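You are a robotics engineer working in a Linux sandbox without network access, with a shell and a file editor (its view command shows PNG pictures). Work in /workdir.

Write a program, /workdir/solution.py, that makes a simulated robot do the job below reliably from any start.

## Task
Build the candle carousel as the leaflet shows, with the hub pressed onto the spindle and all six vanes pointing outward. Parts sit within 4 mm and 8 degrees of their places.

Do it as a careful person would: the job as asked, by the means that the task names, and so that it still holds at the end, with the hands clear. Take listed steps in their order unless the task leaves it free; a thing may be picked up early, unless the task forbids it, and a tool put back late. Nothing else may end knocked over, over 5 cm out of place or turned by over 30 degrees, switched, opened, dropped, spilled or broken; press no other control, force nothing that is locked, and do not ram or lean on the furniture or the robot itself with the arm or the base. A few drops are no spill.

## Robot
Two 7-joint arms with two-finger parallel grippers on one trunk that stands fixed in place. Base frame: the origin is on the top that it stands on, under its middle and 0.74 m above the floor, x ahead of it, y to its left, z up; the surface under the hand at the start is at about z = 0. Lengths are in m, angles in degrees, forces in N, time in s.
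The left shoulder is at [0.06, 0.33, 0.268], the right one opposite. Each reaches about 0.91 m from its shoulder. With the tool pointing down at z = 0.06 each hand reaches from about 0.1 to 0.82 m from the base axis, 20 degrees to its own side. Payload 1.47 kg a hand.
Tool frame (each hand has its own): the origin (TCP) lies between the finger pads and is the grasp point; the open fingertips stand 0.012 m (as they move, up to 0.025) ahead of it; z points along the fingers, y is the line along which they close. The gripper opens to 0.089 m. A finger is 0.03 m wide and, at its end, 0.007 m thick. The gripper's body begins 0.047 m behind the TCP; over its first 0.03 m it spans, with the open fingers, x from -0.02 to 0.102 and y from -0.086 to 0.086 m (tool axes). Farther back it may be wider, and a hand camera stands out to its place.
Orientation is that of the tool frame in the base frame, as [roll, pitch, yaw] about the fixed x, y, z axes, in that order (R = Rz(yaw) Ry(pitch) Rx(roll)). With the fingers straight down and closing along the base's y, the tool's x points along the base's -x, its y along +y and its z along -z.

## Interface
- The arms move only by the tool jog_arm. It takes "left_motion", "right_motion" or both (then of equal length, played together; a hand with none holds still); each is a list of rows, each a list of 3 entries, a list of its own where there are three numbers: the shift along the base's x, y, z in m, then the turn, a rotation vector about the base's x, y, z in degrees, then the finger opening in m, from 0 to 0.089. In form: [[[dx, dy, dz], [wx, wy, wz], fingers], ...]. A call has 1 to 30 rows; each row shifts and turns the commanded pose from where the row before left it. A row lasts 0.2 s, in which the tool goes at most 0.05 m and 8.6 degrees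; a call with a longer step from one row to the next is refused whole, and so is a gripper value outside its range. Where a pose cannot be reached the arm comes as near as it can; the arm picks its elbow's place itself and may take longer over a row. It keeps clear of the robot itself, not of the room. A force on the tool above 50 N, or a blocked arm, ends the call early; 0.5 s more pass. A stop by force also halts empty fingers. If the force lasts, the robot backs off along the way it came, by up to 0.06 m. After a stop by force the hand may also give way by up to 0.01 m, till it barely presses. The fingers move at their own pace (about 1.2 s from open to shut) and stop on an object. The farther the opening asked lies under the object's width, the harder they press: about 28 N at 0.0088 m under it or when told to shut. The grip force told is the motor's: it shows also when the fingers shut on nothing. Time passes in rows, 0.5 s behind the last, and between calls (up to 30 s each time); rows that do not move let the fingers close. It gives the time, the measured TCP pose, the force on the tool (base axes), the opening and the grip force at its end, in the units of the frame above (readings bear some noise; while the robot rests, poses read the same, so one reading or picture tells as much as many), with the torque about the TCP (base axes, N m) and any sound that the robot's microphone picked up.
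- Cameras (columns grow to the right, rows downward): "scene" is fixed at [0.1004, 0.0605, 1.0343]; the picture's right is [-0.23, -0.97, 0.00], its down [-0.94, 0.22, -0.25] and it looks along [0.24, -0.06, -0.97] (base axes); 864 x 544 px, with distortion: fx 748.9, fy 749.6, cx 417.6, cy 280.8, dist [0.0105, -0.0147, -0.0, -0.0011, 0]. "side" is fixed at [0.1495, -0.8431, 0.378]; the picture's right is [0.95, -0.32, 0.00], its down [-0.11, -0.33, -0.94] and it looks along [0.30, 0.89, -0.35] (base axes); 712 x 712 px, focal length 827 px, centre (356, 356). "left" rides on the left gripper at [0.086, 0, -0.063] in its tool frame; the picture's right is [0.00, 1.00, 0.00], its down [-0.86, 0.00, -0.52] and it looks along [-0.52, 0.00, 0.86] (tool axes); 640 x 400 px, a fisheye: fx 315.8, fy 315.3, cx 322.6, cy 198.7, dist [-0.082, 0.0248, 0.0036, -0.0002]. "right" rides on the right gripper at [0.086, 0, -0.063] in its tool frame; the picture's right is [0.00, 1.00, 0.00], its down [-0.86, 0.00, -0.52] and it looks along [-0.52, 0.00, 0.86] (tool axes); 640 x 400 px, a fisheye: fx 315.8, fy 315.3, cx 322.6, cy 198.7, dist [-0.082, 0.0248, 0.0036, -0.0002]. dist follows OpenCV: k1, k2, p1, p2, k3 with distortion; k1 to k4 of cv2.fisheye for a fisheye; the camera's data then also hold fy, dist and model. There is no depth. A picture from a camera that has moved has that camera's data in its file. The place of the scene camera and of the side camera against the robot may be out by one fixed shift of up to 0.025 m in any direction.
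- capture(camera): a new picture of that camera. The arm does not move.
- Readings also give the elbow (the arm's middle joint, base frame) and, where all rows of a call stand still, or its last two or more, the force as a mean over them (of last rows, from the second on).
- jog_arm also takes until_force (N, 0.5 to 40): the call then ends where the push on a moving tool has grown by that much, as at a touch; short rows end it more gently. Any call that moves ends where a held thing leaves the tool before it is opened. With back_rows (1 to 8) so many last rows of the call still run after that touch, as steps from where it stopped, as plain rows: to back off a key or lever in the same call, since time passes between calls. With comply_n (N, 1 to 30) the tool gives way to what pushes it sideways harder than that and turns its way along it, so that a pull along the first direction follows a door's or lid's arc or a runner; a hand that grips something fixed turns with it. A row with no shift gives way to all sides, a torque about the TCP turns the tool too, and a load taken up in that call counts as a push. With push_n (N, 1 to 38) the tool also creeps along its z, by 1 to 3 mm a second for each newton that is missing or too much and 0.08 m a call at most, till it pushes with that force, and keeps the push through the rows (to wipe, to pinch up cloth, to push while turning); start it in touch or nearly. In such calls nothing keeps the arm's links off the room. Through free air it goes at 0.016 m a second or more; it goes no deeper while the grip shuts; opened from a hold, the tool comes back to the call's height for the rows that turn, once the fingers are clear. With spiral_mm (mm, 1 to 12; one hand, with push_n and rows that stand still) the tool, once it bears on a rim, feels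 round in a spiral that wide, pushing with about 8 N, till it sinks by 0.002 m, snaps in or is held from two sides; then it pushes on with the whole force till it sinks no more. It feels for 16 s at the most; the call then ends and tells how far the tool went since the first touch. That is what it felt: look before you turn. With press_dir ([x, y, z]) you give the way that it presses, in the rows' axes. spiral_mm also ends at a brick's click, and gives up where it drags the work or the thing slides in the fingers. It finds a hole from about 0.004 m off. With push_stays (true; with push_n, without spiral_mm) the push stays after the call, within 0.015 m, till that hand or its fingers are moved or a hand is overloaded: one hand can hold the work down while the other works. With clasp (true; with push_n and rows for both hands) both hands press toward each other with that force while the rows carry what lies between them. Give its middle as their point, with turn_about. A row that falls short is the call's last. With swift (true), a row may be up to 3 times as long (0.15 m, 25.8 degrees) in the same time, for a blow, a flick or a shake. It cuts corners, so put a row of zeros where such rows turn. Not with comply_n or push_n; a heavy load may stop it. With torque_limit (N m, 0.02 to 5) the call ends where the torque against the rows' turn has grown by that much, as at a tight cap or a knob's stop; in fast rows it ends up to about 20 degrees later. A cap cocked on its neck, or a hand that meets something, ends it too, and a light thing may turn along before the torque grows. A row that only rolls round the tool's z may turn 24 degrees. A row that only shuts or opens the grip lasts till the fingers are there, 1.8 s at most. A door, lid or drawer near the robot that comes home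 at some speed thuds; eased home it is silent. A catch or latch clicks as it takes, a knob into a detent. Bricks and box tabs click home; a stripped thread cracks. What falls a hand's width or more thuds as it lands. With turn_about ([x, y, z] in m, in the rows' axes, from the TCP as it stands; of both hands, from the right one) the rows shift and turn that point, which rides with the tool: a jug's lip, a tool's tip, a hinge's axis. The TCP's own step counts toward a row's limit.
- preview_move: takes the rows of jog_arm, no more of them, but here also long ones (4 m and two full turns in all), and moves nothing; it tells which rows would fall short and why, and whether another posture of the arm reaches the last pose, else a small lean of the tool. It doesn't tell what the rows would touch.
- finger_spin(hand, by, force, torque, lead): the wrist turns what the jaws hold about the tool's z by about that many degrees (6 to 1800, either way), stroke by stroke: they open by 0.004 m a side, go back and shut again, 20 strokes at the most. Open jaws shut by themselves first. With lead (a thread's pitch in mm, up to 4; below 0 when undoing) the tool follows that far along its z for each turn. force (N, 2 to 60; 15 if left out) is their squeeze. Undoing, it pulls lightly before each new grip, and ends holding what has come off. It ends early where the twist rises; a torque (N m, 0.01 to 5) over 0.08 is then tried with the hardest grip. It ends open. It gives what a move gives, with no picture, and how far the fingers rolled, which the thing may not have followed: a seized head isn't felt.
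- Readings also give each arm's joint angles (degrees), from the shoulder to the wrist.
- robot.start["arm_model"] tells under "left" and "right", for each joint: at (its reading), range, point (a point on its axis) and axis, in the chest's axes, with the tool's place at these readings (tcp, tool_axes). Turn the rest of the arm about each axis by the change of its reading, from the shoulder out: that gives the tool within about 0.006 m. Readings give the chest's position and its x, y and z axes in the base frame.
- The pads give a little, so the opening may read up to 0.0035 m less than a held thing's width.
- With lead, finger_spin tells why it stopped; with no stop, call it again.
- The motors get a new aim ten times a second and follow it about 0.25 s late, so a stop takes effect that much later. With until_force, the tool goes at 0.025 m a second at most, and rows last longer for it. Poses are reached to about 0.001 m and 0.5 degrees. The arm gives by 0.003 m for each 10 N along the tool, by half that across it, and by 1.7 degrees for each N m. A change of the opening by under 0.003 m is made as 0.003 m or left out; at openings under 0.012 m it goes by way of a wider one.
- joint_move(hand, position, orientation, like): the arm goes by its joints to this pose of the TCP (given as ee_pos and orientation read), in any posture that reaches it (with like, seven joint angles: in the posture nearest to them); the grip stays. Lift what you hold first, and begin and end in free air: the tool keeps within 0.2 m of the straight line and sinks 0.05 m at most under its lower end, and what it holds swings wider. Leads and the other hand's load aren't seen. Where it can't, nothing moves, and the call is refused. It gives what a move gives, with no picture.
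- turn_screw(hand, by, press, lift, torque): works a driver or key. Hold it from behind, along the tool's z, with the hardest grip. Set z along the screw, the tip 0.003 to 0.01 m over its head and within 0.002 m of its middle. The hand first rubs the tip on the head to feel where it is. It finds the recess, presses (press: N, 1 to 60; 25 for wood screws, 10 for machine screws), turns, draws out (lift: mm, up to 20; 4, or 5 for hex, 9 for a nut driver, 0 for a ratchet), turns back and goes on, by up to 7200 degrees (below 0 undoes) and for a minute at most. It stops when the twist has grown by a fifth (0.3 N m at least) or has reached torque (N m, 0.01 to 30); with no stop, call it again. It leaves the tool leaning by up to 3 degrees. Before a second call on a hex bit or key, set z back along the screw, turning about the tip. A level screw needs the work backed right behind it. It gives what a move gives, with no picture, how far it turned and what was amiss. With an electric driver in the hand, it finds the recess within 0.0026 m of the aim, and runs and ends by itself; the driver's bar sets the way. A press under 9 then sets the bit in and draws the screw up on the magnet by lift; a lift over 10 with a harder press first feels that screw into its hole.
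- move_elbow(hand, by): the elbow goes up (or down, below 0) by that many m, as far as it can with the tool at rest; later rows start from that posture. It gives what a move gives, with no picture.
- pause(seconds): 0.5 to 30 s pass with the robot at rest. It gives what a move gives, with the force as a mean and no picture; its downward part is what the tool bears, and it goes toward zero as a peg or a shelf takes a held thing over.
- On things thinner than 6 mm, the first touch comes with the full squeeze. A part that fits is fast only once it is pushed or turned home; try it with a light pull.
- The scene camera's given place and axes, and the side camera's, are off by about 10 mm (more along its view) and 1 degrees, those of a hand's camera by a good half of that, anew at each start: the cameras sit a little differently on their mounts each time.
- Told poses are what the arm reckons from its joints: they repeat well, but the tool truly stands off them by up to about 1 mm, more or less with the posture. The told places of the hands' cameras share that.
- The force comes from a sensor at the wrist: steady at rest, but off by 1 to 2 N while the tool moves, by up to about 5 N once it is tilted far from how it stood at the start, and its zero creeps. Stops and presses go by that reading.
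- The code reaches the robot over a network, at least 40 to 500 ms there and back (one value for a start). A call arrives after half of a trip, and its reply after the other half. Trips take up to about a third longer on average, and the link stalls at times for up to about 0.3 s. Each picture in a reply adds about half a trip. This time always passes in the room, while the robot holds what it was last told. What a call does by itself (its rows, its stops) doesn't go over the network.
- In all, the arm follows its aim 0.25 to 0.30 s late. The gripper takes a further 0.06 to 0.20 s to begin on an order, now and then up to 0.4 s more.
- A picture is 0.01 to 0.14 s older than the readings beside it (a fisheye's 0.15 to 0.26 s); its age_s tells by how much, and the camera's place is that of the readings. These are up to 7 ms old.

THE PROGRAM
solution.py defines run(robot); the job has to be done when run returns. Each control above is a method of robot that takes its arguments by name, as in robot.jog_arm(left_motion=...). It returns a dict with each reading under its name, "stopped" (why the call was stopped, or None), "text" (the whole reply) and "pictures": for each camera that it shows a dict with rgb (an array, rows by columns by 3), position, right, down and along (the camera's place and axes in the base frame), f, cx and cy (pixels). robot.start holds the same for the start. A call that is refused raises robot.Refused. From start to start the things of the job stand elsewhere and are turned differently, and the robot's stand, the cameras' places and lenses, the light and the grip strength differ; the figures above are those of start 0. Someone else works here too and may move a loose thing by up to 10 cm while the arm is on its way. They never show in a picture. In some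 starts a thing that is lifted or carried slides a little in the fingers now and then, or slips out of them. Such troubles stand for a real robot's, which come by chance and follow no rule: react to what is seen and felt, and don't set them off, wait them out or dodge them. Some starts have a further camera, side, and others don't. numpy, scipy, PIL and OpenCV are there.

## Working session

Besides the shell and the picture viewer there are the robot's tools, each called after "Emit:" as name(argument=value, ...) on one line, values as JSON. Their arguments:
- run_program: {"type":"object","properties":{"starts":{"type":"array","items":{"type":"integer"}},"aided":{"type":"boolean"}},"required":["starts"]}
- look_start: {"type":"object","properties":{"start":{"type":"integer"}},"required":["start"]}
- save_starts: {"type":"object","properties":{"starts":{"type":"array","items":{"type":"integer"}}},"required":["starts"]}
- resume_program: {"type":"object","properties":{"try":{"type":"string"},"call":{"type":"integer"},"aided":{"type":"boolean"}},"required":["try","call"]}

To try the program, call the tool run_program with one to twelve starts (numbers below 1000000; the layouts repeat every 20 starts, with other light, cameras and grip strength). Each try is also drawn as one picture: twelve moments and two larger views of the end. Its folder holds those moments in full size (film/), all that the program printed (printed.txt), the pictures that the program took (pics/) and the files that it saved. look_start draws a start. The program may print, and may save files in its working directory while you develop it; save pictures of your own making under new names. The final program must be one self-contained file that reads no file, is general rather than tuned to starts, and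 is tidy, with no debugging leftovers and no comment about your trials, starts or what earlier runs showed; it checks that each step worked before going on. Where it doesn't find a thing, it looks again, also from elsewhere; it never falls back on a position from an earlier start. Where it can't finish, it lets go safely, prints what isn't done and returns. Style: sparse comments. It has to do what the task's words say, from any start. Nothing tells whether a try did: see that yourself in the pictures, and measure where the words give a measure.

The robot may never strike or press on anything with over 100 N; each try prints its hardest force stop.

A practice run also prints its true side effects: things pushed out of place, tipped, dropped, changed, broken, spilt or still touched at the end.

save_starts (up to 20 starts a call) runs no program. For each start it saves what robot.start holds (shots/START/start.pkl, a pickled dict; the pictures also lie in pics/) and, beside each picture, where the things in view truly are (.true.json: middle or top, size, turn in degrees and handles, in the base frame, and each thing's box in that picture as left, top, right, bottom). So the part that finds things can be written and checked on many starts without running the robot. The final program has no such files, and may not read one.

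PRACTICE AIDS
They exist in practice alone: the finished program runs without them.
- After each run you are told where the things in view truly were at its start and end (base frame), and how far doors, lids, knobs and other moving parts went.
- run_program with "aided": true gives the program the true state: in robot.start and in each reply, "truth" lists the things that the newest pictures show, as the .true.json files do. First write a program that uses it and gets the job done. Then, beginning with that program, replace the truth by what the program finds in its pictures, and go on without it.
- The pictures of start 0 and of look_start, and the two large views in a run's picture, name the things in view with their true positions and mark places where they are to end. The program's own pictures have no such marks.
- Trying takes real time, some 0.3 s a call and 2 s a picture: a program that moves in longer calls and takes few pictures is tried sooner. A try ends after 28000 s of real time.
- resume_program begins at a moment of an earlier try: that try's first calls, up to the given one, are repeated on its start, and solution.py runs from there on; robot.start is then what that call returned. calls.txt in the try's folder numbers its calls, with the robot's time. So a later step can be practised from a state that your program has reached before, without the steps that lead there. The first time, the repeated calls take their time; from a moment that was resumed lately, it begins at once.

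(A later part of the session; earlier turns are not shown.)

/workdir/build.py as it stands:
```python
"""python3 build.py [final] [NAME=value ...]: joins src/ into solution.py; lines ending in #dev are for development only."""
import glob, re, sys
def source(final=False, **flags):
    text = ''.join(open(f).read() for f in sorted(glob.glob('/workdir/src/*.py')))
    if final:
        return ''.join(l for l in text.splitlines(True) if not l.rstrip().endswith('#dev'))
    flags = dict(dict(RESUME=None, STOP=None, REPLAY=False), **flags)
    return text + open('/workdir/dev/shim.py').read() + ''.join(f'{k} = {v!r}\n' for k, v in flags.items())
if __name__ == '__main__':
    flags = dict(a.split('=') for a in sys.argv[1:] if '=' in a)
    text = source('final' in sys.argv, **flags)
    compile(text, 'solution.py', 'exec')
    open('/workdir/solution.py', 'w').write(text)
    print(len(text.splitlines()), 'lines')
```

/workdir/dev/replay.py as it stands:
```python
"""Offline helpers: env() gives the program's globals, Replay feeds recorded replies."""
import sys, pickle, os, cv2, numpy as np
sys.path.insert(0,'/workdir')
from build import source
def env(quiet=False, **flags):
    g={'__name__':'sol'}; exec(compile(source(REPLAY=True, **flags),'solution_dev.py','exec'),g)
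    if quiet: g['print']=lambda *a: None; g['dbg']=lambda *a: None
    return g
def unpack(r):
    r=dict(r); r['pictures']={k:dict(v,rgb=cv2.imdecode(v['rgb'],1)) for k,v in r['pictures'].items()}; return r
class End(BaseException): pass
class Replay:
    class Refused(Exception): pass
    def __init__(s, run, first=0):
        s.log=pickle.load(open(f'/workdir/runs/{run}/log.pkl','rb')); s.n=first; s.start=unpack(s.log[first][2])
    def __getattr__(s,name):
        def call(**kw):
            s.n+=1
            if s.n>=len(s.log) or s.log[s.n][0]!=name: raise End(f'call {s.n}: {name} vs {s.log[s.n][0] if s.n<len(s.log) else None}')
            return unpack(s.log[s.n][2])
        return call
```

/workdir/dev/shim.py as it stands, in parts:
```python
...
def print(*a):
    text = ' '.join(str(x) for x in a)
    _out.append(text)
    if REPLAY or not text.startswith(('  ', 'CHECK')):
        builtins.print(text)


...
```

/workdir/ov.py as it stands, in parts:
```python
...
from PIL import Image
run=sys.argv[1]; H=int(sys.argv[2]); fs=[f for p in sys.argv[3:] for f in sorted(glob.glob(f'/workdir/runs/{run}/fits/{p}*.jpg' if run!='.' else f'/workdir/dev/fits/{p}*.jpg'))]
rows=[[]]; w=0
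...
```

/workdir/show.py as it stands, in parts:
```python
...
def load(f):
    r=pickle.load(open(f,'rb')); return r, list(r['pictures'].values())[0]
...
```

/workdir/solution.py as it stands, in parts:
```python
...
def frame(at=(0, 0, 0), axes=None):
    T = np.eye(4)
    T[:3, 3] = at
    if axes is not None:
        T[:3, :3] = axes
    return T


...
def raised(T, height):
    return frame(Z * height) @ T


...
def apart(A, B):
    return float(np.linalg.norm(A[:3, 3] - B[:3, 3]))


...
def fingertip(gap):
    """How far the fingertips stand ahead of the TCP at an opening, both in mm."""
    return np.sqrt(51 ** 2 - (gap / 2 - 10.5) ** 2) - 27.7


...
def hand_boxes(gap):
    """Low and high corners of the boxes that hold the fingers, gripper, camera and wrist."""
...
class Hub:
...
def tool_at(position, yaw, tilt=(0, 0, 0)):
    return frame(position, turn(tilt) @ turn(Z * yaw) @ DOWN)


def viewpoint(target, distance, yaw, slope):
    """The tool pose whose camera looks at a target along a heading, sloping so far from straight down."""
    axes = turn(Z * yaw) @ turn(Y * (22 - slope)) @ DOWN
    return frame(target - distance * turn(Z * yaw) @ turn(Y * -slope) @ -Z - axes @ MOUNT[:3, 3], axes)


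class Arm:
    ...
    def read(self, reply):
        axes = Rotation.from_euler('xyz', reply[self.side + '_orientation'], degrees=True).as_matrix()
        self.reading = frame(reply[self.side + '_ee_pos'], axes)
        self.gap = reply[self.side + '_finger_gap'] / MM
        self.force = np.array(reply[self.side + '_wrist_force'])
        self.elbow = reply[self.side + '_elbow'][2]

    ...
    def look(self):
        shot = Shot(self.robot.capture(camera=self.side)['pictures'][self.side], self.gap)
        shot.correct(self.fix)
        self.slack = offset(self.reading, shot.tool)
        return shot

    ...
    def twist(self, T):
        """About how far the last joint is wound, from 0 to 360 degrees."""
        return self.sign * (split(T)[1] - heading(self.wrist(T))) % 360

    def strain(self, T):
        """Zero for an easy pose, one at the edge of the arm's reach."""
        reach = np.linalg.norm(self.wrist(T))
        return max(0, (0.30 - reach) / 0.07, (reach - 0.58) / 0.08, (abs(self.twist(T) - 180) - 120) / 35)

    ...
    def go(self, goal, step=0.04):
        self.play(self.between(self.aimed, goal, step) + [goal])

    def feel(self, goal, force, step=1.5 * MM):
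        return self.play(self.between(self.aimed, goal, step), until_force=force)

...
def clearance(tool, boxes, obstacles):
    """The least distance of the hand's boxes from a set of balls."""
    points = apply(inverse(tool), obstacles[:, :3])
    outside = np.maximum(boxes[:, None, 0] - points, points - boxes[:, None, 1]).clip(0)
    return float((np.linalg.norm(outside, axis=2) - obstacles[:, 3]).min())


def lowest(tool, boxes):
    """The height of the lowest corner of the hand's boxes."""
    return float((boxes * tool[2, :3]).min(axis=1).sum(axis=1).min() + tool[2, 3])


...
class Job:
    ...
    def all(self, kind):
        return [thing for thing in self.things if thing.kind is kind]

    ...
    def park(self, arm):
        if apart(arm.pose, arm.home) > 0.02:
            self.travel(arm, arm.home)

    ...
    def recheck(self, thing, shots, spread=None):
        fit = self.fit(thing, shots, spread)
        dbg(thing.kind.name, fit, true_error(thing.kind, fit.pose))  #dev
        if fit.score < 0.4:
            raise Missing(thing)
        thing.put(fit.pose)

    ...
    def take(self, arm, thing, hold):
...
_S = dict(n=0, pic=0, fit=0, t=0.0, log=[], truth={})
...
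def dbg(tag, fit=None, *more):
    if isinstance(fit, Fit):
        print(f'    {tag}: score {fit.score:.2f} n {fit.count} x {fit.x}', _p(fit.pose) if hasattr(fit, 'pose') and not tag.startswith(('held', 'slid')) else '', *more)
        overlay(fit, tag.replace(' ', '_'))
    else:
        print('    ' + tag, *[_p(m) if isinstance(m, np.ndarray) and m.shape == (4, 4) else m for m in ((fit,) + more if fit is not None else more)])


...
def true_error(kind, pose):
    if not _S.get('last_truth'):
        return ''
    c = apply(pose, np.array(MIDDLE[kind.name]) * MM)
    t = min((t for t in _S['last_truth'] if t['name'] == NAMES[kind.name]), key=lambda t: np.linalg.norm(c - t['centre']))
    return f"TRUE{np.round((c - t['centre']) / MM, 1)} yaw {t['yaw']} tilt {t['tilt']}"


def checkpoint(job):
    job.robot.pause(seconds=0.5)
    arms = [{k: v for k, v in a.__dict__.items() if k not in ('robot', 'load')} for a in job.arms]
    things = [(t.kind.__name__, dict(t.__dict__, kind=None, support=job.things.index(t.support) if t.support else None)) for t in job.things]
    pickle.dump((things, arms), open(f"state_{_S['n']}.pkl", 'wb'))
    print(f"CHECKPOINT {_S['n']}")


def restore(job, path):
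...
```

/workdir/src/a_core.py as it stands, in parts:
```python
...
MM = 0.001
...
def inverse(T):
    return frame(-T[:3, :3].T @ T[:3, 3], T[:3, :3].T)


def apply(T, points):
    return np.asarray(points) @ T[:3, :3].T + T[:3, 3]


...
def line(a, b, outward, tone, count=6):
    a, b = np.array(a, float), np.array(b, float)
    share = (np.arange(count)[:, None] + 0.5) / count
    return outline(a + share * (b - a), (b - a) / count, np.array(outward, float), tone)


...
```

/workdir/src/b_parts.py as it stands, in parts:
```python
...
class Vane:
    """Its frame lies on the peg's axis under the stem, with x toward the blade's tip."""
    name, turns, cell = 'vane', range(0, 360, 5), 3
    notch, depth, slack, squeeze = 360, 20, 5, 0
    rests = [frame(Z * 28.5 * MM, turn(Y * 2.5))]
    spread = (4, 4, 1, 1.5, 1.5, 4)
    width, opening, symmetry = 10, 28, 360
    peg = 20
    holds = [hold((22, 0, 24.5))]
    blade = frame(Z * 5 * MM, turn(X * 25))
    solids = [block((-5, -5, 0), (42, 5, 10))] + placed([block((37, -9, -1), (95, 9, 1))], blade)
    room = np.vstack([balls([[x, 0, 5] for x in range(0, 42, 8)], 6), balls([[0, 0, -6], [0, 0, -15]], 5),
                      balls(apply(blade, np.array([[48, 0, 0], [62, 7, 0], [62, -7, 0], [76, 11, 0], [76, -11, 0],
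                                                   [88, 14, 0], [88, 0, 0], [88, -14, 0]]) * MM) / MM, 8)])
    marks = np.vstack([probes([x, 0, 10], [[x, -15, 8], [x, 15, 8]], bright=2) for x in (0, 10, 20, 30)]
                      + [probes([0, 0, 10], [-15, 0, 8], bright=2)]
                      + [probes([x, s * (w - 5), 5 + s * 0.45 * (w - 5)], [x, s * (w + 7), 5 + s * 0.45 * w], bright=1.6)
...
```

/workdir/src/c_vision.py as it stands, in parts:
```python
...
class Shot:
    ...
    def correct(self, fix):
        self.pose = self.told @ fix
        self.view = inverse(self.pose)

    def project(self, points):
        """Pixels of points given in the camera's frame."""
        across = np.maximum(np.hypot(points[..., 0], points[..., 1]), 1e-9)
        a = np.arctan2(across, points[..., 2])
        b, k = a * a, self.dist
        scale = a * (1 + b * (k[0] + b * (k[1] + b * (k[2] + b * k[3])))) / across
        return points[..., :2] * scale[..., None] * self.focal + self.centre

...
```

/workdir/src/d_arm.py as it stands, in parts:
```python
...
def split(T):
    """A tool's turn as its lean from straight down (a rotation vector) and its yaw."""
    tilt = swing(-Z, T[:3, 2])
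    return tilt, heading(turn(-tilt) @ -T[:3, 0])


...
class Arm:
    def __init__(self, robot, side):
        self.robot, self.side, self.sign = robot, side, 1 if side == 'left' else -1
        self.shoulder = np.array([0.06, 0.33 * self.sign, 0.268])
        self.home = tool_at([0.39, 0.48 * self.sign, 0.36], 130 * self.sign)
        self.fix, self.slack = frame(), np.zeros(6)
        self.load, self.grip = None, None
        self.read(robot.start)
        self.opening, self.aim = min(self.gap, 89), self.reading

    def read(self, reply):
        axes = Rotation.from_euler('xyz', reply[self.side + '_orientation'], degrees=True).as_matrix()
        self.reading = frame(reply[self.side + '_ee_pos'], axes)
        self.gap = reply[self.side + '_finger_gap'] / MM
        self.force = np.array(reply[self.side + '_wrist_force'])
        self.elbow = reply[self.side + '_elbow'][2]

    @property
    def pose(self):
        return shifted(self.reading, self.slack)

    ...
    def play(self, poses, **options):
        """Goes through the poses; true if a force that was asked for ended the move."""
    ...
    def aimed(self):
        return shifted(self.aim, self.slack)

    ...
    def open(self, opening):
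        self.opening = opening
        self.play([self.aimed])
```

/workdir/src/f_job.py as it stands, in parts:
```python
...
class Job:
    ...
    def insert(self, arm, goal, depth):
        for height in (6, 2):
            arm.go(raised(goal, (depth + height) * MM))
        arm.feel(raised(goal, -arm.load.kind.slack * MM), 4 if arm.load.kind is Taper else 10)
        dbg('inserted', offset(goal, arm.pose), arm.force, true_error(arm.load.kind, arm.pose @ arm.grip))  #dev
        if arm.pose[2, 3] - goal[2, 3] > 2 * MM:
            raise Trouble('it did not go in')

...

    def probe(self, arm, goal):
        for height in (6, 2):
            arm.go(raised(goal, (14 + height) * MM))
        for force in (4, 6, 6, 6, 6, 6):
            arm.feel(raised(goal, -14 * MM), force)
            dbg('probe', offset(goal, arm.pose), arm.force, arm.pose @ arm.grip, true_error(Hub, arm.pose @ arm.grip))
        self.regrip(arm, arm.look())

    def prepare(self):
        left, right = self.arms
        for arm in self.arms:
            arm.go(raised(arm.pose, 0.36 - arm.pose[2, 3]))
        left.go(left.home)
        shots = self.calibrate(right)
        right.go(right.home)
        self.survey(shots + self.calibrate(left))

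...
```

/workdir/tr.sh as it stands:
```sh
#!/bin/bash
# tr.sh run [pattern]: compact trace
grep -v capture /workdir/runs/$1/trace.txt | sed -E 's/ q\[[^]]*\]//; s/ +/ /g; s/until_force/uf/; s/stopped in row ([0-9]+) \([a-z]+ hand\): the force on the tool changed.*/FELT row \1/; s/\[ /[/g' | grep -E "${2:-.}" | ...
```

View /workdir/v/s.png

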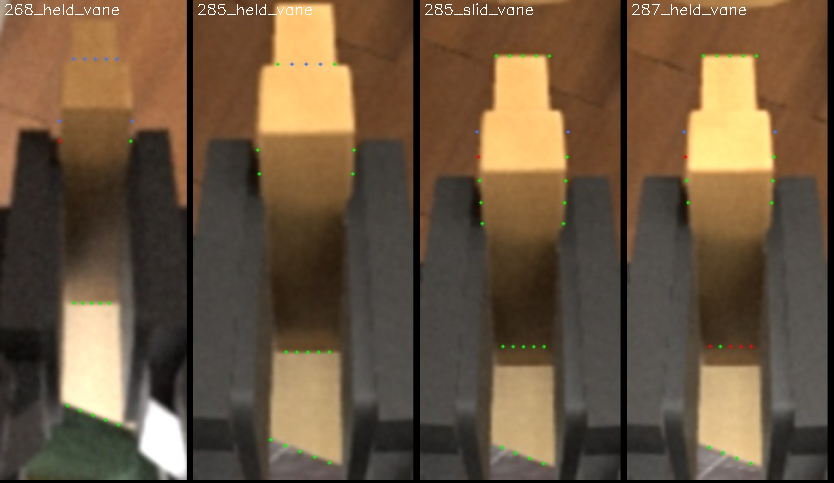

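```bash
cd /workdir && cat > dev/kit.py <<'EOF'
import sys, pickle, os, glob, cv2, numpy as np
sys.path.insert(0,'/workdir'); sys.path.insert(0,'/workdir/dev')
from replay import *
np.set_printoptions(precision=2, suppress=True, linewidth=200)
class Run:
    def __init__(s, g, run, first=0):
        s.g=g; s.run=run; s.first=first; s.log=pickle.load(open(f'/workdir/runs/{run}/log.pkl','rb'))
        st=sorted(glob.glob(f'/workdir/runs/{run}/state_*.pkl'))
        s.fix=dict(zip(('left','right'),[a['fix'] for a in pickle.load(open(st[0],'rb'))[1]]))
    def reply(s,n): return s.log[n-s.first][2]
    def shot(s,n):
        name,kw,r=s.log[n-s.first]; side=kw['camera']; k=n-s.first
        while side+'_finger_gap' not in s.log[k][2]: k-=1
        sh=s.g['Shot'](unpack(r)['pictures'][side], s.log[k][2][side+'_finger_gap']*1000); sh.correct(s.fix[side]); sh.raw=unpack(r)['pictures'][side]['rgb']; return sh
    def truth(s,n,name=None):
        return [t for t in s.reply(n).get('truth') or [] if name in (None,t['name'])]
def crop(shot, pts, k=6, pad=25):
    at=shot.project(pts); lo=np.clip(at.min(0)-pad,0,None).astype(int); hi=np.minimum(at.max(0)+pad,[640,400]).astype(int)
    im=cv2.resize(shot.raw[lo[1]:hi[1],lo[0]:hi[0]],None,fx=k,fy=k,interpolation=cv2.INTER_CUBIC).copy()
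    return im, lambda p: (shot.project(p)-lo+0.5)*k-0.5
def save(ims,name='s'):
    h=max(i.shape[0] for i in ims)
    cv2.imwrite(f'/workdir/v/{name}.png',np.hstack([np.pad(i,((0,h-i.shape[0]),(0,4),(0,0))) for i in ims])[...,::-1])
EOF
cat > dev/t8.py <<'EOF'
from kit import *
g=env(True); globals().update({k:v for k,v in g.items() if k not in('print','__name__')})
R=Run(g,'009_start0',217)
ims=[]
for n in (268,285,287):
    sh=R.shot(n); print(R.truth(n,'vane')[0])
    grip=inverse(Vane.holds[0]); T=sh.view@sh.tool@grip
    P=lambda *p: apply(T,np.array(p,float)*MM)
    im,f=crop(sh,P((-3,0,-24),(42,-10,10),(42,10,10)),5,15)
    def L(a,b,c=(0,255,0)): q=f(P(a,b)); cv2.line(im,tuple(np.round(q[0]*16).astype(int)),tuple(np.round(q[1]*16).astype(int)),c,1,cv2.LINE_AA,4)
    for s in (-1,1):
        L((-3.5,3.5*s,0),(-3.5,3.5*s,-20)); L((-5,5*s,0),(-5,5*s,10)); L((-5,5*s,10),(42,5*s,10))
    L((-3.5,-3.5,-20),(-3.5,3.5,-20)); L((-5,-5,0),(-5,5,0)); L((-5,-5,10),(-5,5,10)); L((42,-5,10),(42,5,10))
    for z in (-14,-16,-18): L((-3.5,4,z),(-3.5,6,z),(255,0,0))
    ims.append(im)
save(ims)
EOF
cd dev && python3 t8.py
```

```text
{'name': 'vane', 'centre': [0.447, 0.004, 0.279], 'size': [0.101, 0.039, 0.031], 'yaw': 24.0, 'tilt': 1, 'foot_top_z': [0.263, 0.295]}
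{'name': 'vane', 'centre': [0.446, 0.002, 0.225], 'size': [0.101, 0.039, 0.031], 'yaw': 24.0, 'tilt': 3, 'foot_top_z': [0.207, 0.244]}
{'name': 'vane', 'centre': [0.446, 0.002, 0.225], 'size': [0.101, 0.039, 0.031], 'yaw': 24.0, 'tilt': 3, 'foot_top_z': [0.207, 0.244]}
```

View /workdir/v/s.png

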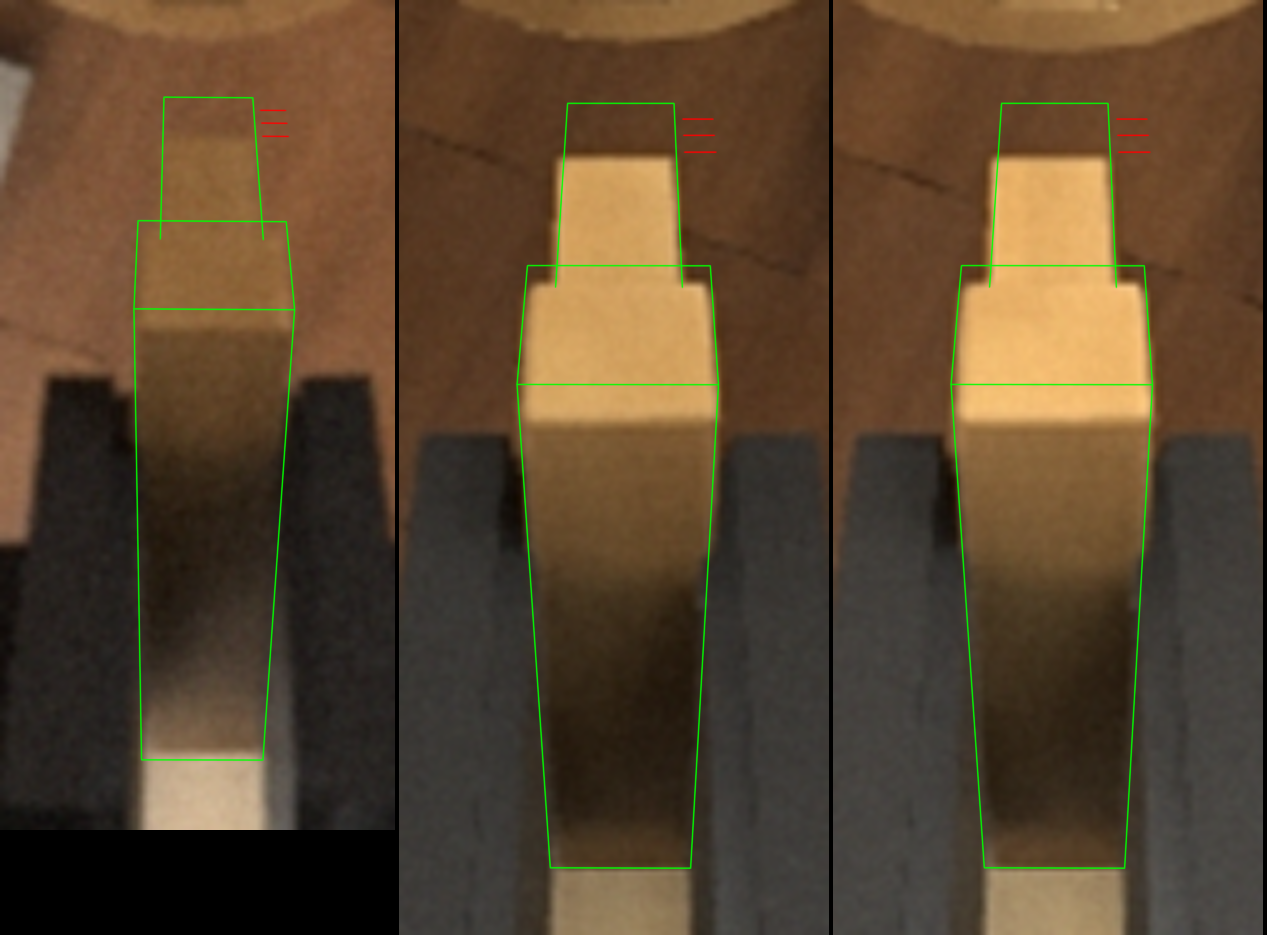

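```bash
cd /workdir && cat > dev/exp1.py <<'EOF'

def _run(robot):
    job = Job(robot)
    restore(job, '/workdir/runs/009_start0/state_257.pkl'); _S['n'] = 252
    left, right = job.arms
    left.read(robot.start); left.aim = left.reading; left.opening = 0
    still = [[[0, 0, 0], [0, 0, 0], 0.0]] * 15
    for f in (10, 18, 26, 36):
        r = robot.jog_arm(left_motion=still, push_n=f)
        print('  ', r['text'][-300:], [t for t in r['truth'] if t['name'] == 'vane hub'])
        left.read(r); left.aim = left.reading
    left.look()
    left.go(raised(left.aimed, 0.004), 0.002)
    left.open(80)
    left.go(raised(left.aimed, 0.055), 0.015)
    hub = job.all(Hub)[0]
    job.recheck(hub, [left.look()], (1, 1, 4, 1, 1, 3))
    job.park(left)
    vane = min(job.all(Vane), key=lambda v: apart(v.pose, frame([0.396, -0.3, 0])))
    job.take(right, vane, Vane.holds[0])
    right.go(raised(right.aimed, 0.25))
    right.go(tool_at([0.36, -0.2, 0.36], 90))
    right.go(tool_at([0.36, -0.05, 0.36], 180))
    right.look()
    peg = apply(right.pose @ right.grip, X * 0.01)
    left.opening = 89
    for yaw, slope, d in ((270, 60, 0.2), (270, 85, 0.17), (270, 90, 0.14), (250, 90, 0.15), (270, 105, 0.15)):
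        left.go(viewpoint(peg, d, yaw, slope))
        left.look()
        dbg('held', right.pose @ right.grip)
    robot.capture(camera='side')
    left.go(viewpoint(peg, 0.25, 270, 60))
    left.go(left.home)
EOF
python3 build.py && cat dev/exp1.py >> solution.py && python3 - <<'EOF'
import sys; sys.path.insert(0,'/workdir/dev')
from kit import *
g=env(True); globals().update({k:v for k,v in g.items() if k not in('print','__name__')})
class R: start=pickle.load(open('/workdir/runs/009_start0/log.pkl','rb'))[0][2]
a=Arm(R,'left'); peg=np.array([0.37,-0.05,0.335])
rt=tool_at([0.36, -0.05, 0.36], 180)
for yaw, slope, d in ((270, 60, 0.2), (270, 85, 0.17), (270, 90, 0.14), (250, 90, 0.15), (270, 105, 0.15)):
    T=viewpoint(peg,d,yaw,slope); b=hand_boxes(10); cs=np.array([[x,y,z] for B in b for x in np.linspace(B[0,0],B[1,0],5) for y in np.linspace(B[0,1],B[1,1],5) for z in np.linspace(B[0,2],B[1,2],5)])
    print(T[:3,3], a.strain(T), a.twist(T), lowest(T,hand_boxes(89)), clearance(T,hand_boxes(89),np.c_[apply(rt,cs),np.zeros(len(cs))]))
EOF
```

```text
1275 lines
[0.37 0.02 0.44] 0 297.529703288558 0.40983979724645425 0.0
[0.37 0.02 0.4 ] 0 285.4999267150243 0.32582843274368195 0.006744270348877463
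[ 0.37 -0.    0.39] 0 288.1827557331575 0.31180846643333987 0.0
[0.39 0.01 0.39] 0 264.9639568066134 0.3118084664333399 0.0
[0.37 0.02 0.37] 0 281.50514684002076 0.2764032412349373 0.014542983969916651
```

```bash
cd /workdir && python3 - <<'EOF'
import sys; sys.path.insert(0,'/workdir/dev')
from kit import *
g=env(True); globals().update({k:v for k,v in g.items() if k not in('print','__name__')})
class R: start=pickle.load(open('/workdir/runs/009_start0/log.pkl','rb'))[0][2]
a=Arm(R,'left'); peg=np.array([0.37,-0.05,0.335])
rt=tool_at([0.36, -0.05, 0.36], 180)
for yaw, slope, d in ((270, 70, 0.26), (270, 90, 0.22), (270, 90, 0.18),(255, 95, 0.18), (270, 105, 0.17)):
    T=viewpoint(peg,d,yaw,slope); b=hand_boxes(10); cs=np.array([[x,y,z] for B in b for x in np.linspace(B[0,0],B[1,0],7) for y in np.linspace(B[0,1],B[1,1],7) for z in np.linspace(B[0,2],B[1,2],7)])
    print(T[:3,3], a.strain(T), a.twist(T), lowest(T,hand_boxes(89)), clearance(T,hand_boxes(89),np.c_[apply(rt,cs),np.zeros(len(cs))]))
EOF
sed -i 's/((270, 60, 0.2), (270, 85, 0.17), (270, 90, 0.14), (250, 90, 0.15), (270, 105, 0.15))/((270, 70, 0.26), (270, 90, 0.22), (270, 90, 0.18), (255, 95, 0.18), (270, 105, 0.17))/; s/viewpoint(peg, 0.25, 270, 60)/viewpoint(peg, 0.28, 270, 70)/' dev/exp1.py && python3 build.py && cat dev/exp1.py >> solution.py
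```

```text
[0.37 0.09 0.45] 0 280.3760225227827 0.3986603098786287 0.06333867403066422
[0.37 0.08 0.39] 0 274.0261398779204 0.31180846643333987 0.062066525168706324
[0.37 0.04 0.39] 0 281.2778400751434 0.31180846643333987 0.022082560902958955
[0.39 0.04 0.38] 0 263.8119197145517 0.29709344426939427 0.026754463336005355
[0.37 0.04 0.37] 0 278.0386084180077 0.2712268603328869 0.03219077879810446
1275 lines
```

Emit:
resume_program(try="runs/009_start0", call=252, aided=true)

```text
start 0: the program ran to its end; ended at 611 s after 14 calls; force stops 0; side effects: none; picture: runs/010_start0/film.png
truly, at the start (base frame, m): carousel base middle [0.386, -0.025, 0.02], turned -96.0 degrees; pillar middle [0.44, 0.385, 0.094], turned -90.0 degrees; pillar middle [0.44, 0.335, 0.094], turned -90.0 degrees; beeswax taper middle [0.44, 0.28, 0.044], turned -90.0 degrees; beeswax taper middle [0.44, 0.238, 0.044], turned -90.0 degrees; beeswax taper middle [0.44, 0.196, 0.044], turned -90.0 degrees; beeswax taper middle [0.44, 0.154, 0.044], turned -90.0 degrees; tree spindle middle [0.295, 0.35, 0.114], turned -90.0 degrees; top bridge middle [0.236, 0.236, 0.006], turned -31.0 degrees; vane middle [0.273, -0.206, 0.026], turned -90.0 degrees; vane middle [0.335, -0.206, 0.026], turned -90.0 degrees; vane middle [0.397, -0.206, 0.026], turned -90.0 degrees; vane middle [0.273, -0.348, 0.026], turned -90.0 degrees; vane middle [0.335, -0.348, 0.026], turned -90.0 degrees; vane middle [0.397, -0.348, 0.026], turned -90.0 degrees; vane hub middle [0.177, 0.053, 0.021], turned -120.0 degrees
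truly, at the end (base frame, m): carousel base middle [0.386, -0.025, 0.02], turned -96.0 degrees; pillar middle [0.393, 0.037, 0.096], turned -141.0 degrees; pillar middle [0.379, -0.087, 0.096], turned -142.0 degrees; beeswax taper middle [0.335, 0.039, 0.062], turned 21.0 degrees; beeswax taper middle [0.45, 0.027, 0.062], turned -21.0 degrees; beeswax taper middle [0.437, -0.089, 0.062], turned -33.0 degrees; beeswax taper middle [0.322, -0.076, 0.062], turned 177.0 degrees; tree spindle middle [0.386, -0.025, 0.116], turned -136.0 degrees; top bridge middle [0.387, -0.025, 0.172], turned 84.0 degrees; vane middle [0.273, -0.206, 0.026], turned -90.0 degrees; vane middle [0.335, -0.206, 0.026], turned -90.0 degrees; vane middle [0.397, -0.206, 0.026], turned -90.0 degrees; vane middle [0.273, -0.348, 0.026], turned -90.0 degrees; vane middle [0.335, -0.348, 0.026], turned -90.0 degrees; vane middle [0.397, -0.348, 0.026], turned -90.0 degrees; vane hub middle [0.387, -0.026, 0.223], turned -90.0 degrees
Traceback (most recent call last):
  File "solution.py", line 1265, in run
    _run(Logged(robot))
    ~~~~^^^^^^^^^^^^^^^
  File "solution.py", line 1295, in _run
    job.take(right, vane, Vane.holds[0])
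    ~~~~~~~~^^^^^^^^^^^^^^^^^^^^^^^^^^^^
  File "solution.py", line 994, in take
    raise Trouble('the fingers met something')
<run_path>.Trouble: the fingers met something

calls 266 pics 3 wall 64 cpu 0
```

```bash
cd /workdir && grep -v capture runs/010_start0/trace.txt | cut -c1-700 | head -40
```

```text
  #253 t579 jog l 15r {'push_n': 10} p[387.1 -24.6 225.9] o[-179.7   -0.2 -155.9] F[-0.4 -0.2  9.3] gap 56.1/27 q[  78    3  -32  114    2   63 -110] e0.56 
   ght_grasp_force: 0.0
right_joint angles: [65.0, -55.9, -50.3, 113.1, -41.2, 105.1, -32.5]
right_elbow: [0.002, -0.5499, 0.4599]
left joints allow a turn about the tool's z of: [60.0, -280.0]
chest position: [-0.0, 0.0001, 0.2679]
chest axes: [[1.0, 0.0, 0.0001], [0.0, 1.0, 0.0], [-0.0001, 0.0, 1.0]] [{'name': 'vane hub', 'centre': [0.387, -0.025, 0.224], 'size': [0.056, 0.056, 0.041], 'yaw': -96.0, 'tilt': 0, 'foot_top_z': [0.203, 0.244]}]
  #254 t583 jog l 15r {'push_n': 18} p[387.9 -26.4 225.4] o[-179.2    0.  -155.9] F[-0.3 -0.3 17.6] gap 56.1/27 q[  78    3  -32  115    2   62 -110] e0.56 
   ght_grasp_force: 0.1
right_joint angles: [65.0, -55.9, -50.3, 113.1, -41.2, 105.1, -32.5]
right_elbow: [0.002, -0.5499, 0.4599]
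left joints allow a turn about the tool's z of: [60.0, -280.0]
chest position: [-0.0, 0.0001, 0.2679]
chest axes: [[1.0, 0.0, 0.0002], [0.0, 1.0, 0.0], [-0.0002, 0.0, 1.0]] [{'name': 'vane hub', 'centre': [0.388, -0.027, 0.223], 'size': [0.056, 0.056, 0.041], 'yaw': -96.0, 'tilt': 1, 'foot_top_z': [0.202, 0.244]}]
  #255 t587 jog l 15r {'push_n': 26} p[388.8 -27.5 200.1] o[-179.8    0.1 -155.8] F[-1.7  0.8 25.2] gap 55.6/26 q[  78    5  -31  116    3   59 -111] e0.56 heard: snap
   : 0.0
right_joint angles: [65.0, -55.9, -50.3, 113.1, -41.2, 105.1, -32.5]
right_elbow: [0.002, -0.5499, 0.4599]
left joints allow a turn about the tool's z of: [60.0, -320.0]
chest position: [-0.0001, 0.0001, 0.2679]
chest axes: [[1.0, 0.0, 0.0003], [0.0, 1.0, 0.0], [-0.0003, 0.0, 1.0]]
heard: snap [{'name': 'vane hub', 'centre': [0.388, -0.028, 0.223], 'size': [0.056, 0.056, 0.041], 'yaw': -91.0, 'tilt': 1, 'foot_top_z': [0.201, 0.244]}]
  #256 t591 jog l 15r {'push_n': 36} p[389.9 -28.1 199.9] o[ 180.     0.2 -155.8] F[-2.7  1.6 35.1] gap 55.6/26 q[  77    6  -31  116    3   59 -111] e0.56 
   _grasp_force: 0.1
right_joint angles: [65.0, -55.9, -50.3, 113.1, -41.2, 105.1, -32.5]
right_elbow: [0.002, -0.5499, 0.4599]
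left joints allow a turn about the tool's z of: [60.0, -290.0]
chest position: [-0.0001, 0.0001, 0.2679]
chest axes: [[1.0, 0.0, 0.0005], [0.0, 1.0, 0.0], [-0.0005, 0.0, 1.0]] [{'name': 'vane hub', 'centre': [0.39, -0.029, 0.223], 'size': [0.056, 0.056, 0.041], 'yaw': -91.0, 'tilt': 1, 'foot_top_z': [0.201, 0.244]}]
  #258 t593 jog l 4r  p[389.5 -27.5 199.8] o[ 180.     0.3 -155.8] F[-1.9  0.9 29.9] gap 55.6/27 q[  77    5  -30  116    3   59 -110] e0.56 
  #259 t596 jog l 1r  p[389.4 -27.5 199.8] o[ 180.     0.2 -155.8] F[-0.3 -0.4  0.2] gap 80.4/0 q[  76    5  -30  116    3   59 -110] e0.56 
  #260 t598 jog l 5r  p[385.6 -23.4 236.8] o[ 179.7   -0.2 -155.8] F[-0.5 -0.3 -0.1] gap 80.4/0 q[  76    2  -29  113    1   65 -109] e0.56 
    hub: score 0.70 n 74 x [ 0.57 -1.85 -1.35  0.51  0.79  5.53] [387.01 -25.91 201.83] yaw 29.7 lean [0.34 0.73] TRUE[ 0.3 -0.  -0.7] yaw -90.0 tilt 0
  #262 t603 jog l 18r  p[389.5 480.7 359.9] o[-179.9    0.   -50. ] F[-0.2 -0.3  0.1] gap 80.4/0 q[ 35 -34 -42 116 -22  90 -52] e0.53 
  #263 t606 jog r 9r  p[ 395.6 -323.9  107.4] o[179.1  -2.2  90.1] F[ 0.  -0.4  0.6] gap 27.5/0 q[ 80 -67 -76 149 -65  75 -42] e0.40 
    vane: score 0.96 n 65 x [ 0.35 -0.56 -0.26  0.01 -1.47  0.01] [ 396.62 -302.82   28.24] yaw -90.2 lean [ 2.52 -1.48] TRUE[-0.5 -0.2 -0.3] yaw -90.0 tilt 3
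  #265 t608 jog r 2r  p[ 396.3 -324.7   91.8] o[178.5  -2.6  89.9] F[-0.1 -0.3  0.7] gap 27.5/0 q[ 80 -67 -79 150 -68  72 -41] e0.39 
  #266 t611 jog r 9r {'until_force': 8} p[ 396.3 -325.1   52. ] o[178.5  -2.6  89.9] F[-0.4 -0.1  1.2] gap 27.5/0 q[ 82 -66 -87 151 -75  68 -40] e0.39 stopped in row 9 (right hand): the force on the tool changed by as much as was asked; the commanded pose now lies on the row's line, as far along as the tool got
Traceback (most recent call last):
  File "solution.py", line 1265, in run
```

```bash
cd /workdir && python3 - <<'EOF'
import sys; sys.path.insert(0,'/workdir/dev')
from kit import *
L=pickle.load(open('runs/010_start0/log.pkl','rb'))
for k in (3,4,6,7,8):
    name,kw,r=L[k]
    print(k+252,name,np.sum([x[0] for x in kw['left_motion']],axis=0)*1000,[x[2] for x in kw['left_motion']][:1])
    print('   ',[l for l in r['text'].split('\n') if not l.startswith(('right','chest'))])
    print('   ',[k for k in r if not k.startswith(('left','right'))], r.get('heard'))
    print('   ',[(t['name'],t['centre'],t['foot_top_z'],t['yaw']) for t in r['truth'] if t['name'] in('vane hub','tree spindle','top bridge')])
EOF
ls runs/010_start0/pics runs/010_start0/film
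```

```text
255 jog_arm [0 0 0] [0.0]
    ['time: 587.0', 'left_ee_pos: [0.3888, -0.0275, 0.2001]', 'left_orientation: [-179.8, 0.1, -155.8]', 'left_wrist_force: [-1.7, 0.8, 25.2]', 'left_mean force: [-0.86, 0.52, 19.22]', 'left_ft_torque: [0.5, 0.16, 0.03]', 'left_finger_gap: 0.0556', 'left_grasp_force: 26.1', 'left_joint angles: [77.5, 5.2, -30.9, 116.5, 3.1, 58.9, -110.8]', 'left_elbow: [0.102, 0.2661, 0.5559]', "left joints allow a turn about the tool's z of: [60.0, -320.0]", 'heard: snap']
    ['stopped', 'text', 'time', 'chest position', 'chest axes', 'heard', 'truth', 'pictures'] snap
    [('tree spindle', [0.387, -0.026, 0.116], [0.005, 0.227], -136.0), ('top bridge', [0.388, -0.028, 0.172], [0.166, 0.178], 84.0), ('vane hub', [0.388, -0.028, 0.223], [0.201, 0.244], -91.0)]
256 jog_arm [0 0 0] [0.0]
    ['time: 591.0', 'left_ee_pos: [0.3899, -0.0281, 0.1999]', 'left_orientation: [180.0, 0.2, -155.8]', 'left_wrist_force: [-2.7, 1.6, 35.1]', 'left_mean force: [-2.62, 2.08, 34.87]', 'left_ft_torque: [0.89, 0.3, 0.04]', 'left_finger_gap: 0.0556', 'left_grasp_force: 26.1', 'left_joint angles: [77.2, 5.6, -30.7, 116.0, 3.1, 59.2, -110.8]', 'left_elbow: [0.1021, 0.2641, 0.555]', "left joints allow a turn about the tool's z of: [60.0, -290.0]"]
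    ['stopped', 'text', 'time', 'chest position', 'chest axes', 'truth', 'pictures'] None
    [('tree spindle', [0.388, -0.027, 0.116], [0.005, 0.227], -136.0), ('top bridge', [0.389, -0.028, 0.172], [0.166, 0.178], 84.0), ('vane hub', [0.39, -0.029, 0.223], [0.201, 0.244], -91.0)]
258 jog_arm [0. 0. 4.] [0.0]
    ['time: 593.4', 'left_ee_pos: [0.3895, -0.0275, 0.1998]', 'left_orientation: [180.0, 0.3, -155.8]', 'left_wrist_force: [-1.9, 0.9, 29.9]', 'left_ft_torque: [0.64, 0.15, 0.03]', 'left_finger_gap: 0.0556', 'left_grasp_force: 26.7', 'left_joint angles: [76.8, 5.4, -30.2, 116.3, 2.9, 59.0, -110.5]', 'left_elbow: [0.1019, 0.2649, 0.556]', "left joints allow a turn about the tool's z of: [60.0, -290.0]"]
    ['stopped', 'text', 'time', 'chest position', 'chest axes', 'truth', 'pictures'] None
    [('tree spindle', [0.388, -0.026, 0.116], [0.005, 0.227], -136.0), ('top bridge', [0.389, -0.028, 0.172], [0.166, 0.178], 84.0), ('vane hub', [0.389, -0.028, 0.223], [0.201, 0.244], -90.0)]
259 jog_arm [0. 0. 0.] [0.08]
    ['time: 595.6', 'left_ee_pos: [0.3894, -0.0275, 0.1998]', 'left_orientation: [180.0, 0.2, -155.8]', 'left_wrist_force: [-0.3, -0.4, 0.2]', 'left_mean force: [-0.33, -0.26, 0.4]', 'left_ft_torque: [0.03, -0.05, 0.0]', 'left_finger_gap: 0.0804', 'left_grasp_force: 0.1', 'left_joint angles: [76.4, 5.3, -29.8, 116.3, 2.8, 59.1, -110.5]', 'left_elbow: [0.102, 0.2659, 0.556]', "left joints allow a turn about the tool's z of: [60.0, -320.0]"]
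    ['stopped', 'text', 'time', 'chest position', 'chest axes', 'truth', 'pictures'] None
    [('tree spindle', [0.386, -0.025, 0.116], [0.006, 0.226], -136.0), ('top bridge', [0.387, -0.025, 0.172], [0.166, 0.178], 84.0), ('vane hub', [0.387, -0.026, 0.223], [0.202, 0.244], -90.0)]
260 jog_arm [ 0.  0. 55.] [0.08]
    ['time: 597.6', 'left_ee_pos: [0.3856, -0.0234, 0.2368]', 'left_orientation: [179.7, -0.2, -155.8]', 'left_wrist_force: [-0.5, -0.3, -0.1]', 'left_ft_torque: [0.02, -0.07, -0.01]', 'left_finger_gap: 0.0804', 'left_grasp_force: 0.0', 'left_joint angles: [76.0, 2.2, -29.1, 113.1, 1.3, 65.2, -109.4]', 'left_elbow: [0.099, 0.2809, 0.559]', "left joints allow a turn about the tool's z of: [60.0, -280.0]"]
    ['stopped', 'text', 'time', 'chest position', 'chest axes', 'truth', 'pictures'] None
    [('tree spindle', [0.386, -0.025, 0.116], [0.006, 0.226], -136.0), ('top bridge', [0.387, -0.025, 0.172], [0.166, 0.178], 84.0), ('vane hub', [0.387, -0.026, 0.223], [0.202, 0.244], -90.0)]
runs/010_start0/film:
00_492s.png
01_492s.png
02_518s.png
03_518s.png
04_546s.png
05_546s.png
06_575s.png
07_575s.png
08_606s.png
09_606s.png
10_611s.png
11_611s.png

runs/010_start0/pics:
304_left.json
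304_left.png
308_left.json
308_left.png
312_right.json
312_right.png
```

```bash
cd /workdir && sed -i 's/holds = \[hold((22, 0, 24.5))\]/holds = [hold((22, 0, 26.5))]/' src/b_parts.py && cat > dev/exp1.py <<'EOF'

def _run(robot):
    job = Job(robot)
    restore(job, '/workdir/runs/009_start0/state_257.pkl'); _S['n'] = 252
    left, right = job.arms
    left.read(robot.start); left.aim = left.reading; left.opening = 0
    left.open(70)
    left.go(raised(left.aimed, 0.032), 0.015)
    left.open(24)
    left.feel(raised(left.aimed, -0.014), 4)
    still = [[[0, 0, 0], [0, 0, 0], 0.024]] * 10
    for f in (14, 18, 22, 26, 38):
        r = robot.jog_arm(left_motion=still, push_n=f)
        print('  ', r.get('heard'), r['left_ft_torque'], [t for t in r['truth'] if t['name'] in ('vane hub',)])
        left.read(r); left.aim = left.reading
    left.go(raised(left.aimed, 0.04), 0.01)
    left.open(80)
    hub = job.all(Hub)[0]
    job.recheck(hub, [left.look()], (1, 1, 4, 1, 1, 3))
    job.park(left)
    vane = min(job.all(Vane), key=lambda v: apart(v.pose, frame([0.396, -0.3, 0])))
    job.take(right, vane, Vane.holds[0])
    right.go(raised(right.aimed, 0.25))
    right.go(tool_at([0.36, -0.2, 0.36], 90))
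    right.go(tool_at([0.36, -0.05, 0.36], 180))
    right.look()
    peg = apply(right.pose @ right.grip, X * 0.01)
    left.opening = 89
    for yaw, slope, d in ((270, 70, 0.26), (270, 90, 0.22), (270, 90, 0.18), (255, 95, 0.18), (270, 105, 0.17)):
        left.go(viewpoint(peg, d, yaw, slope))
        left.look()
        dbg('held', right.pose @ right.grip)
    pickle.dump(right.grip, open('grip.pkl', 'wb'))
    checkpoint(job)
    left.go(viewpoint(peg, 0.28, 270, 70))
    left.go(left.home)
EOF
python3 build.py && cat dev/exp1.py >> solution.py
```

```text
1275 lines
```

Emit:
resume_program(try="runs/009_start0", call=252, aided=true)

```text
start 0: the program ran to its end; ended at 601 s after 10 calls; force stops 0; side effects: spin hub is still touched; picture: runs/011_start0/film.png
truly, at the start (base frame, m): carousel base middle [0.386, -0.025, 0.02], turned -96.0 degrees; pillar middle [0.44, 0.385, 0.094], turned -90.0 degrees; pillar middle [0.44, 0.335, 0.094], turned -90.0 degrees; beeswax taper middle [0.44, 0.28, 0.044], turned -90.0 degrees; beeswax taper middle [0.44, 0.238, 0.044], turned -90.0 degrees; beeswax taper middle [0.44, 0.196, 0.044], turned -90.0 degrees; beeswax taper middle [0.44, 0.154, 0.044], turned -90.0 degrees; tree spindle middle [0.295, 0.35, 0.114], turned -90.0 degrees; top bridge middle [0.236, 0.236, 0.006], turned -31.0 degrees; vane middle [0.273, -0.206, 0.026], turned -90.0 degrees; vane middle [0.335, -0.206, 0.026], turned -90.0 degrees; vane middle [0.397, -0.206, 0.026], turned -90.0 degrees; vane middle [0.273, -0.348, 0.026], turned -90.0 degrees; vane middle [0.335, -0.348, 0.026], turned -90.0 degrees; vane middle [0.397, -0.348, 0.026], turned -90.0 degrees; vane hub middle [0.177, 0.053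, 0.021], turned -120.0 degrees
truly, at the end (base frame, m): carousel base middle [0.386, -0.025, 0.02], turned -96.0 degrees; pillar middle [0.393, 0.037, 0.096], turned -141.0 degrees; pillar middle [0.38, -0.087, 0.096], turned -141.0 degrees; beeswax taper middle [0.335, 0.039, 0.062], turned 21.0 degrees; beeswax taper middle [0.45, 0.027, 0.062], turned -21.0 degrees; beeswax taper middle [0.437, -0.089, 0.062], turned -33.0 degrees; beeswax taper middle [0.322, -0.076, 0.062], turned 177.0 degrees; tree spindle middle [0.387, -0.025, 0.116], turned -139.0 degrees; top bridge middle [0.387, -0.025, 0.172], turned 84.0 degrees; vane middle [0.273, -0.206, 0.026], turned -90.0 degrees; vane middle [0.335, -0.206, 0.026], turned -90.0 degrees; vane middle [0.397, -0.206, 0.026], turned -90.0 degrees; vane middle [0.273, -0.348, 0.026], turned -90.0 degrees; vane middle [0.335, -0.348, 0.026], turned -90.0 degrees; vane middle [0.397, -0.348, 0.026], turned -90.0 degrees; vane hub middle [0.388, -0.026, 0.223], turned -94.0 degrees
Traceback (most recent call last):
  File "solution.py", line 1265, in run
    _run(Logged(robot))
    ~~~~^^^^^^^^^^^^^^^
  File "solution.py", line 1291, in _run
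    left.go(raised(left.aimed, 0.04), 0.01)
    ~~~~~~~^^^^^^^^^^^^^^^^^^^^^^^^^^^^^^^^
  File "solution.py", line 671, in go
    self.play(self.between(self.aimed, goal, step) + [goal])
    ~~~~~~~~~^^^^^^^^^^^^^^^^^^^^^^^^^^^^^^^^^^^^^^^^^^^^^^^
  File "solution.py", line 659, in play
    raise Trouble(reply['stopped'])
<run_path>.Trouble: stopped in row 2 (left hand): the held thing left the tool; the commanded pose is now the measured one

calls 262 pics 0 wall 52 cpu 0
```

```bash
cd /workdir && W=240 ./tr.sh 011_start0
```

```text
 #253 t577 jog l 1r p[385.8 -23.6 225.9] o[179.9 -0.1 -155.8] F[-0.2 -0.2 0.2] gap 69.9/0 e0.56 
 #254 t578 jog l 4r p[385.9 -23. 258.3] o[179.9 -0.1 -155.8] F[-0.2 -0.1 0. ] gap 69.9/0 e0.56 
 #255 t580 jog l 1r p[385.9 -23. 258.1] o[179.9 -0.1 -155.8] F[-0.3 -0.3 -0.1] gap 23.5/0 e0.56 
 #256 t583 jog l 10r {'uf': 4} p[385.6 -24.3 252.3] o[179.9 -0.2 -155.8] F[-0.3 -0.1 0.9] gap 23.9/0 e0.56 FELT row 8
 #257 t586 jog l 10r {'push_n': 14} p[388. -25.4 251.5] o[-179.5 -0.1 -155.8] F[-0.6 0. 13.6] gap 23.9/1 e0.56 
 None [0.05, 0.06, 0.01] [{'name': 'vane hub', 'centre': [0.389, -0.026, 0.223], 'size': [0.056, 0.056, 0.041], 'yaw': -96.0, 'tilt': 1, 'foot_top_z': [0.202, 0.244]}]
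 #258 t589 jog l 10r {'push_n': 18} p[388.1 -25.9 251. ] o[-179.8 -0.3 -155.9] F[-1.5 0.3 19.6] gap 19.9/4 e0.56 heard: snap
 snap [0.31, 0.32, 0.01] [{'name': 'vane hub', 'centre': [0.39, -0.028, 0.223], 'size': [0.056, 0.056, 0.041], 'yaw': -96.0, 'tilt': 0, 'foot_top_z': [0.202, 0.243]}]
 #259 t593 jog l 10r {'push_n': 22} p[387.9 -26.3 251.4] o[-179.6 -0.4 -155.8] F[-1.9 0.6 21.7] gap 19.9/3 e0.56 
 None [0.27, 0.33, -0.01] [{'name': 'vane hub', 'centre': [0.39, -0.028, 0.223], 'size': [0.056, 0.056, 0.041], 'yaw': -96.0, 'tilt': 1, 'foot_top_z': [0.201, 0.244]}]
 #260 t596 jog l 10r {'push_n': 26} p[388.7 -27.4 249.5] o[-178.7 -0.5 -155.6] F[-1.6 0.3 23.2] gap 28.3/4 e0.56 
 None [-0.1, 0.19, 0.01] [{'name': 'vane hub', 'centre': [0.392, -0.032, 0.222], 'size': [0.056, 0.056, 0.041], 'yaw': -95.0, 'tilt': 2, 'foot_top_z': [0.2, 0.245]}]
 #261 t599 jog l 10r {'push_n': 38} p[390.1 -29.1 249.5] o[-178.6 -0.5 -155.8] F[-2.6 0.6 38.3] gap 27.9/14 e0.56 
 None [0.17, 0.43, 0.0] [{'name': 'vane hub', 'centre': [0.393, -0.034, 0.222], 'size': [0.056, 0.056, 0.041], 'yaw': -95.0, 'tilt': 3, 'foot_top_z': [0.199, 0.245]}]
 #262 t601 jog l 5r p[387.2 -25.3 251.5] o[-179.8 -0.4 -155.8] F[-0.2 -0.3 1.6] gap 24.4/0 e0.56 stopped in row 2 (left hand): the held thing left the tool; the commanded pose is now the measured one
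Traceback (most recent call last):
 File "solution.py", line 1265, in run
 _run(Logged(robot))
 ~~~~^^^^^^^^^^^^^^^
 File "solution.py", line 1291, in _run
 left.go(raised(left.aimed, 0.04), 0.01)
 ~~~~~~~^^^^^^^^^^^^^^^^^^^^^^^^^^^^^^^^
 File "solution.py", line 671, in go
 self.play(self.between(self.aimed, goal, step) + [goal])
 ~~~~~~~~~^^^^^^^^^^^^^^^^^^^^^^^^^^^^^^^^^^^^^^^^^^^^^^^
 File "solution.py", line 659, in play
 raise Trouble(reply['stopped'])
<run_path>.Trouble: stopped in row 2 (left hand): the held thing left the tool; the commanded pose is now the measured one
```

```bash
cd /workdir && python3 - <<'EOF'
import re
s=open('src/d_arm.py').read()
s=s.replace("""        self.load, self.grip = None, None
        self.read""","""        self.load, self.grip, self.heard = None, None, ''
        self.read""")
s=s.replace("""        self.elbow = reply[self.side + '_elbow'][2]
""","""        self.elbow = reply[self.side + '_elbow'][2]
        self.heard += str(reply.get('heard') or '')
""")
open('src/d_arm.py','w').write(s)
s=open('src/f_job.py').read()
a=s.index("    def probe(self"); b=s.index("    def prepare(self")
s=s[:a]+'''    def press(self, arm, hub):
        """Pushes the hub home by its cap, and keeps the tool on the spindle's axis while the arm gives."""
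        tool = frame(apply(hub.pose, Z * (Hub.top + fingertip(17) + 0.8) * MM), arm.aimed[:3, :3])
        arm.go(raised(tool, 0.012))
        arm.open(36)
        arm.feel(tool, 4)
        arm.open(0)
        start, axis = arm.aimed, arm.pose[:3, 3]
        for _ in range(22):
            if 'snap' in arm.heard or arm.force[2] > 42:
                break
            arm.play([frame((axis - arm.pose[:3, 3]) * [1, 1, 0] - Z * 2 * MM) @ arm.aimed])
            dbg('press', true_error(Hub, hub.pose))  #dev
        arm.go(start, 4 * MM)
        arm.open(36)
        arm.go(raised(arm.aimed, 0.035), 0.015)

'''+s[b:]
open('src/f_job.py','w').write(s)
s=open('dev/exp1.py').read()
a=s.index("    left.open(24)"); b=s.index("    left.open(80)")
s=s[:a]+"    left.heard = ''\n    job.press(left, job.all(Hub)[0])\n"+s[b:]
open('dev/exp1.py','w').write(s.replace("    left.heard = ''\n","    left.heard = ''\n    hub = job.all(Hub)[0]; job.recheck(hub, [left.look()], (1, 1, 4, 1, 1, 3))\n"))
EOF
sed -i "s/if 'snap' in arm.heard or arm.force\[2\] > 42:/if arm.force[2] > 40:/" src/f_job.py; python3 build.py && cat dev/exp1.py >> solution.py; sed -i "s/if arm.force\[2\] > 40:/if 'snap' in arm.heard or arm.force[2] > 42:/" src/f_job.py
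```

```text
1285 lines
```

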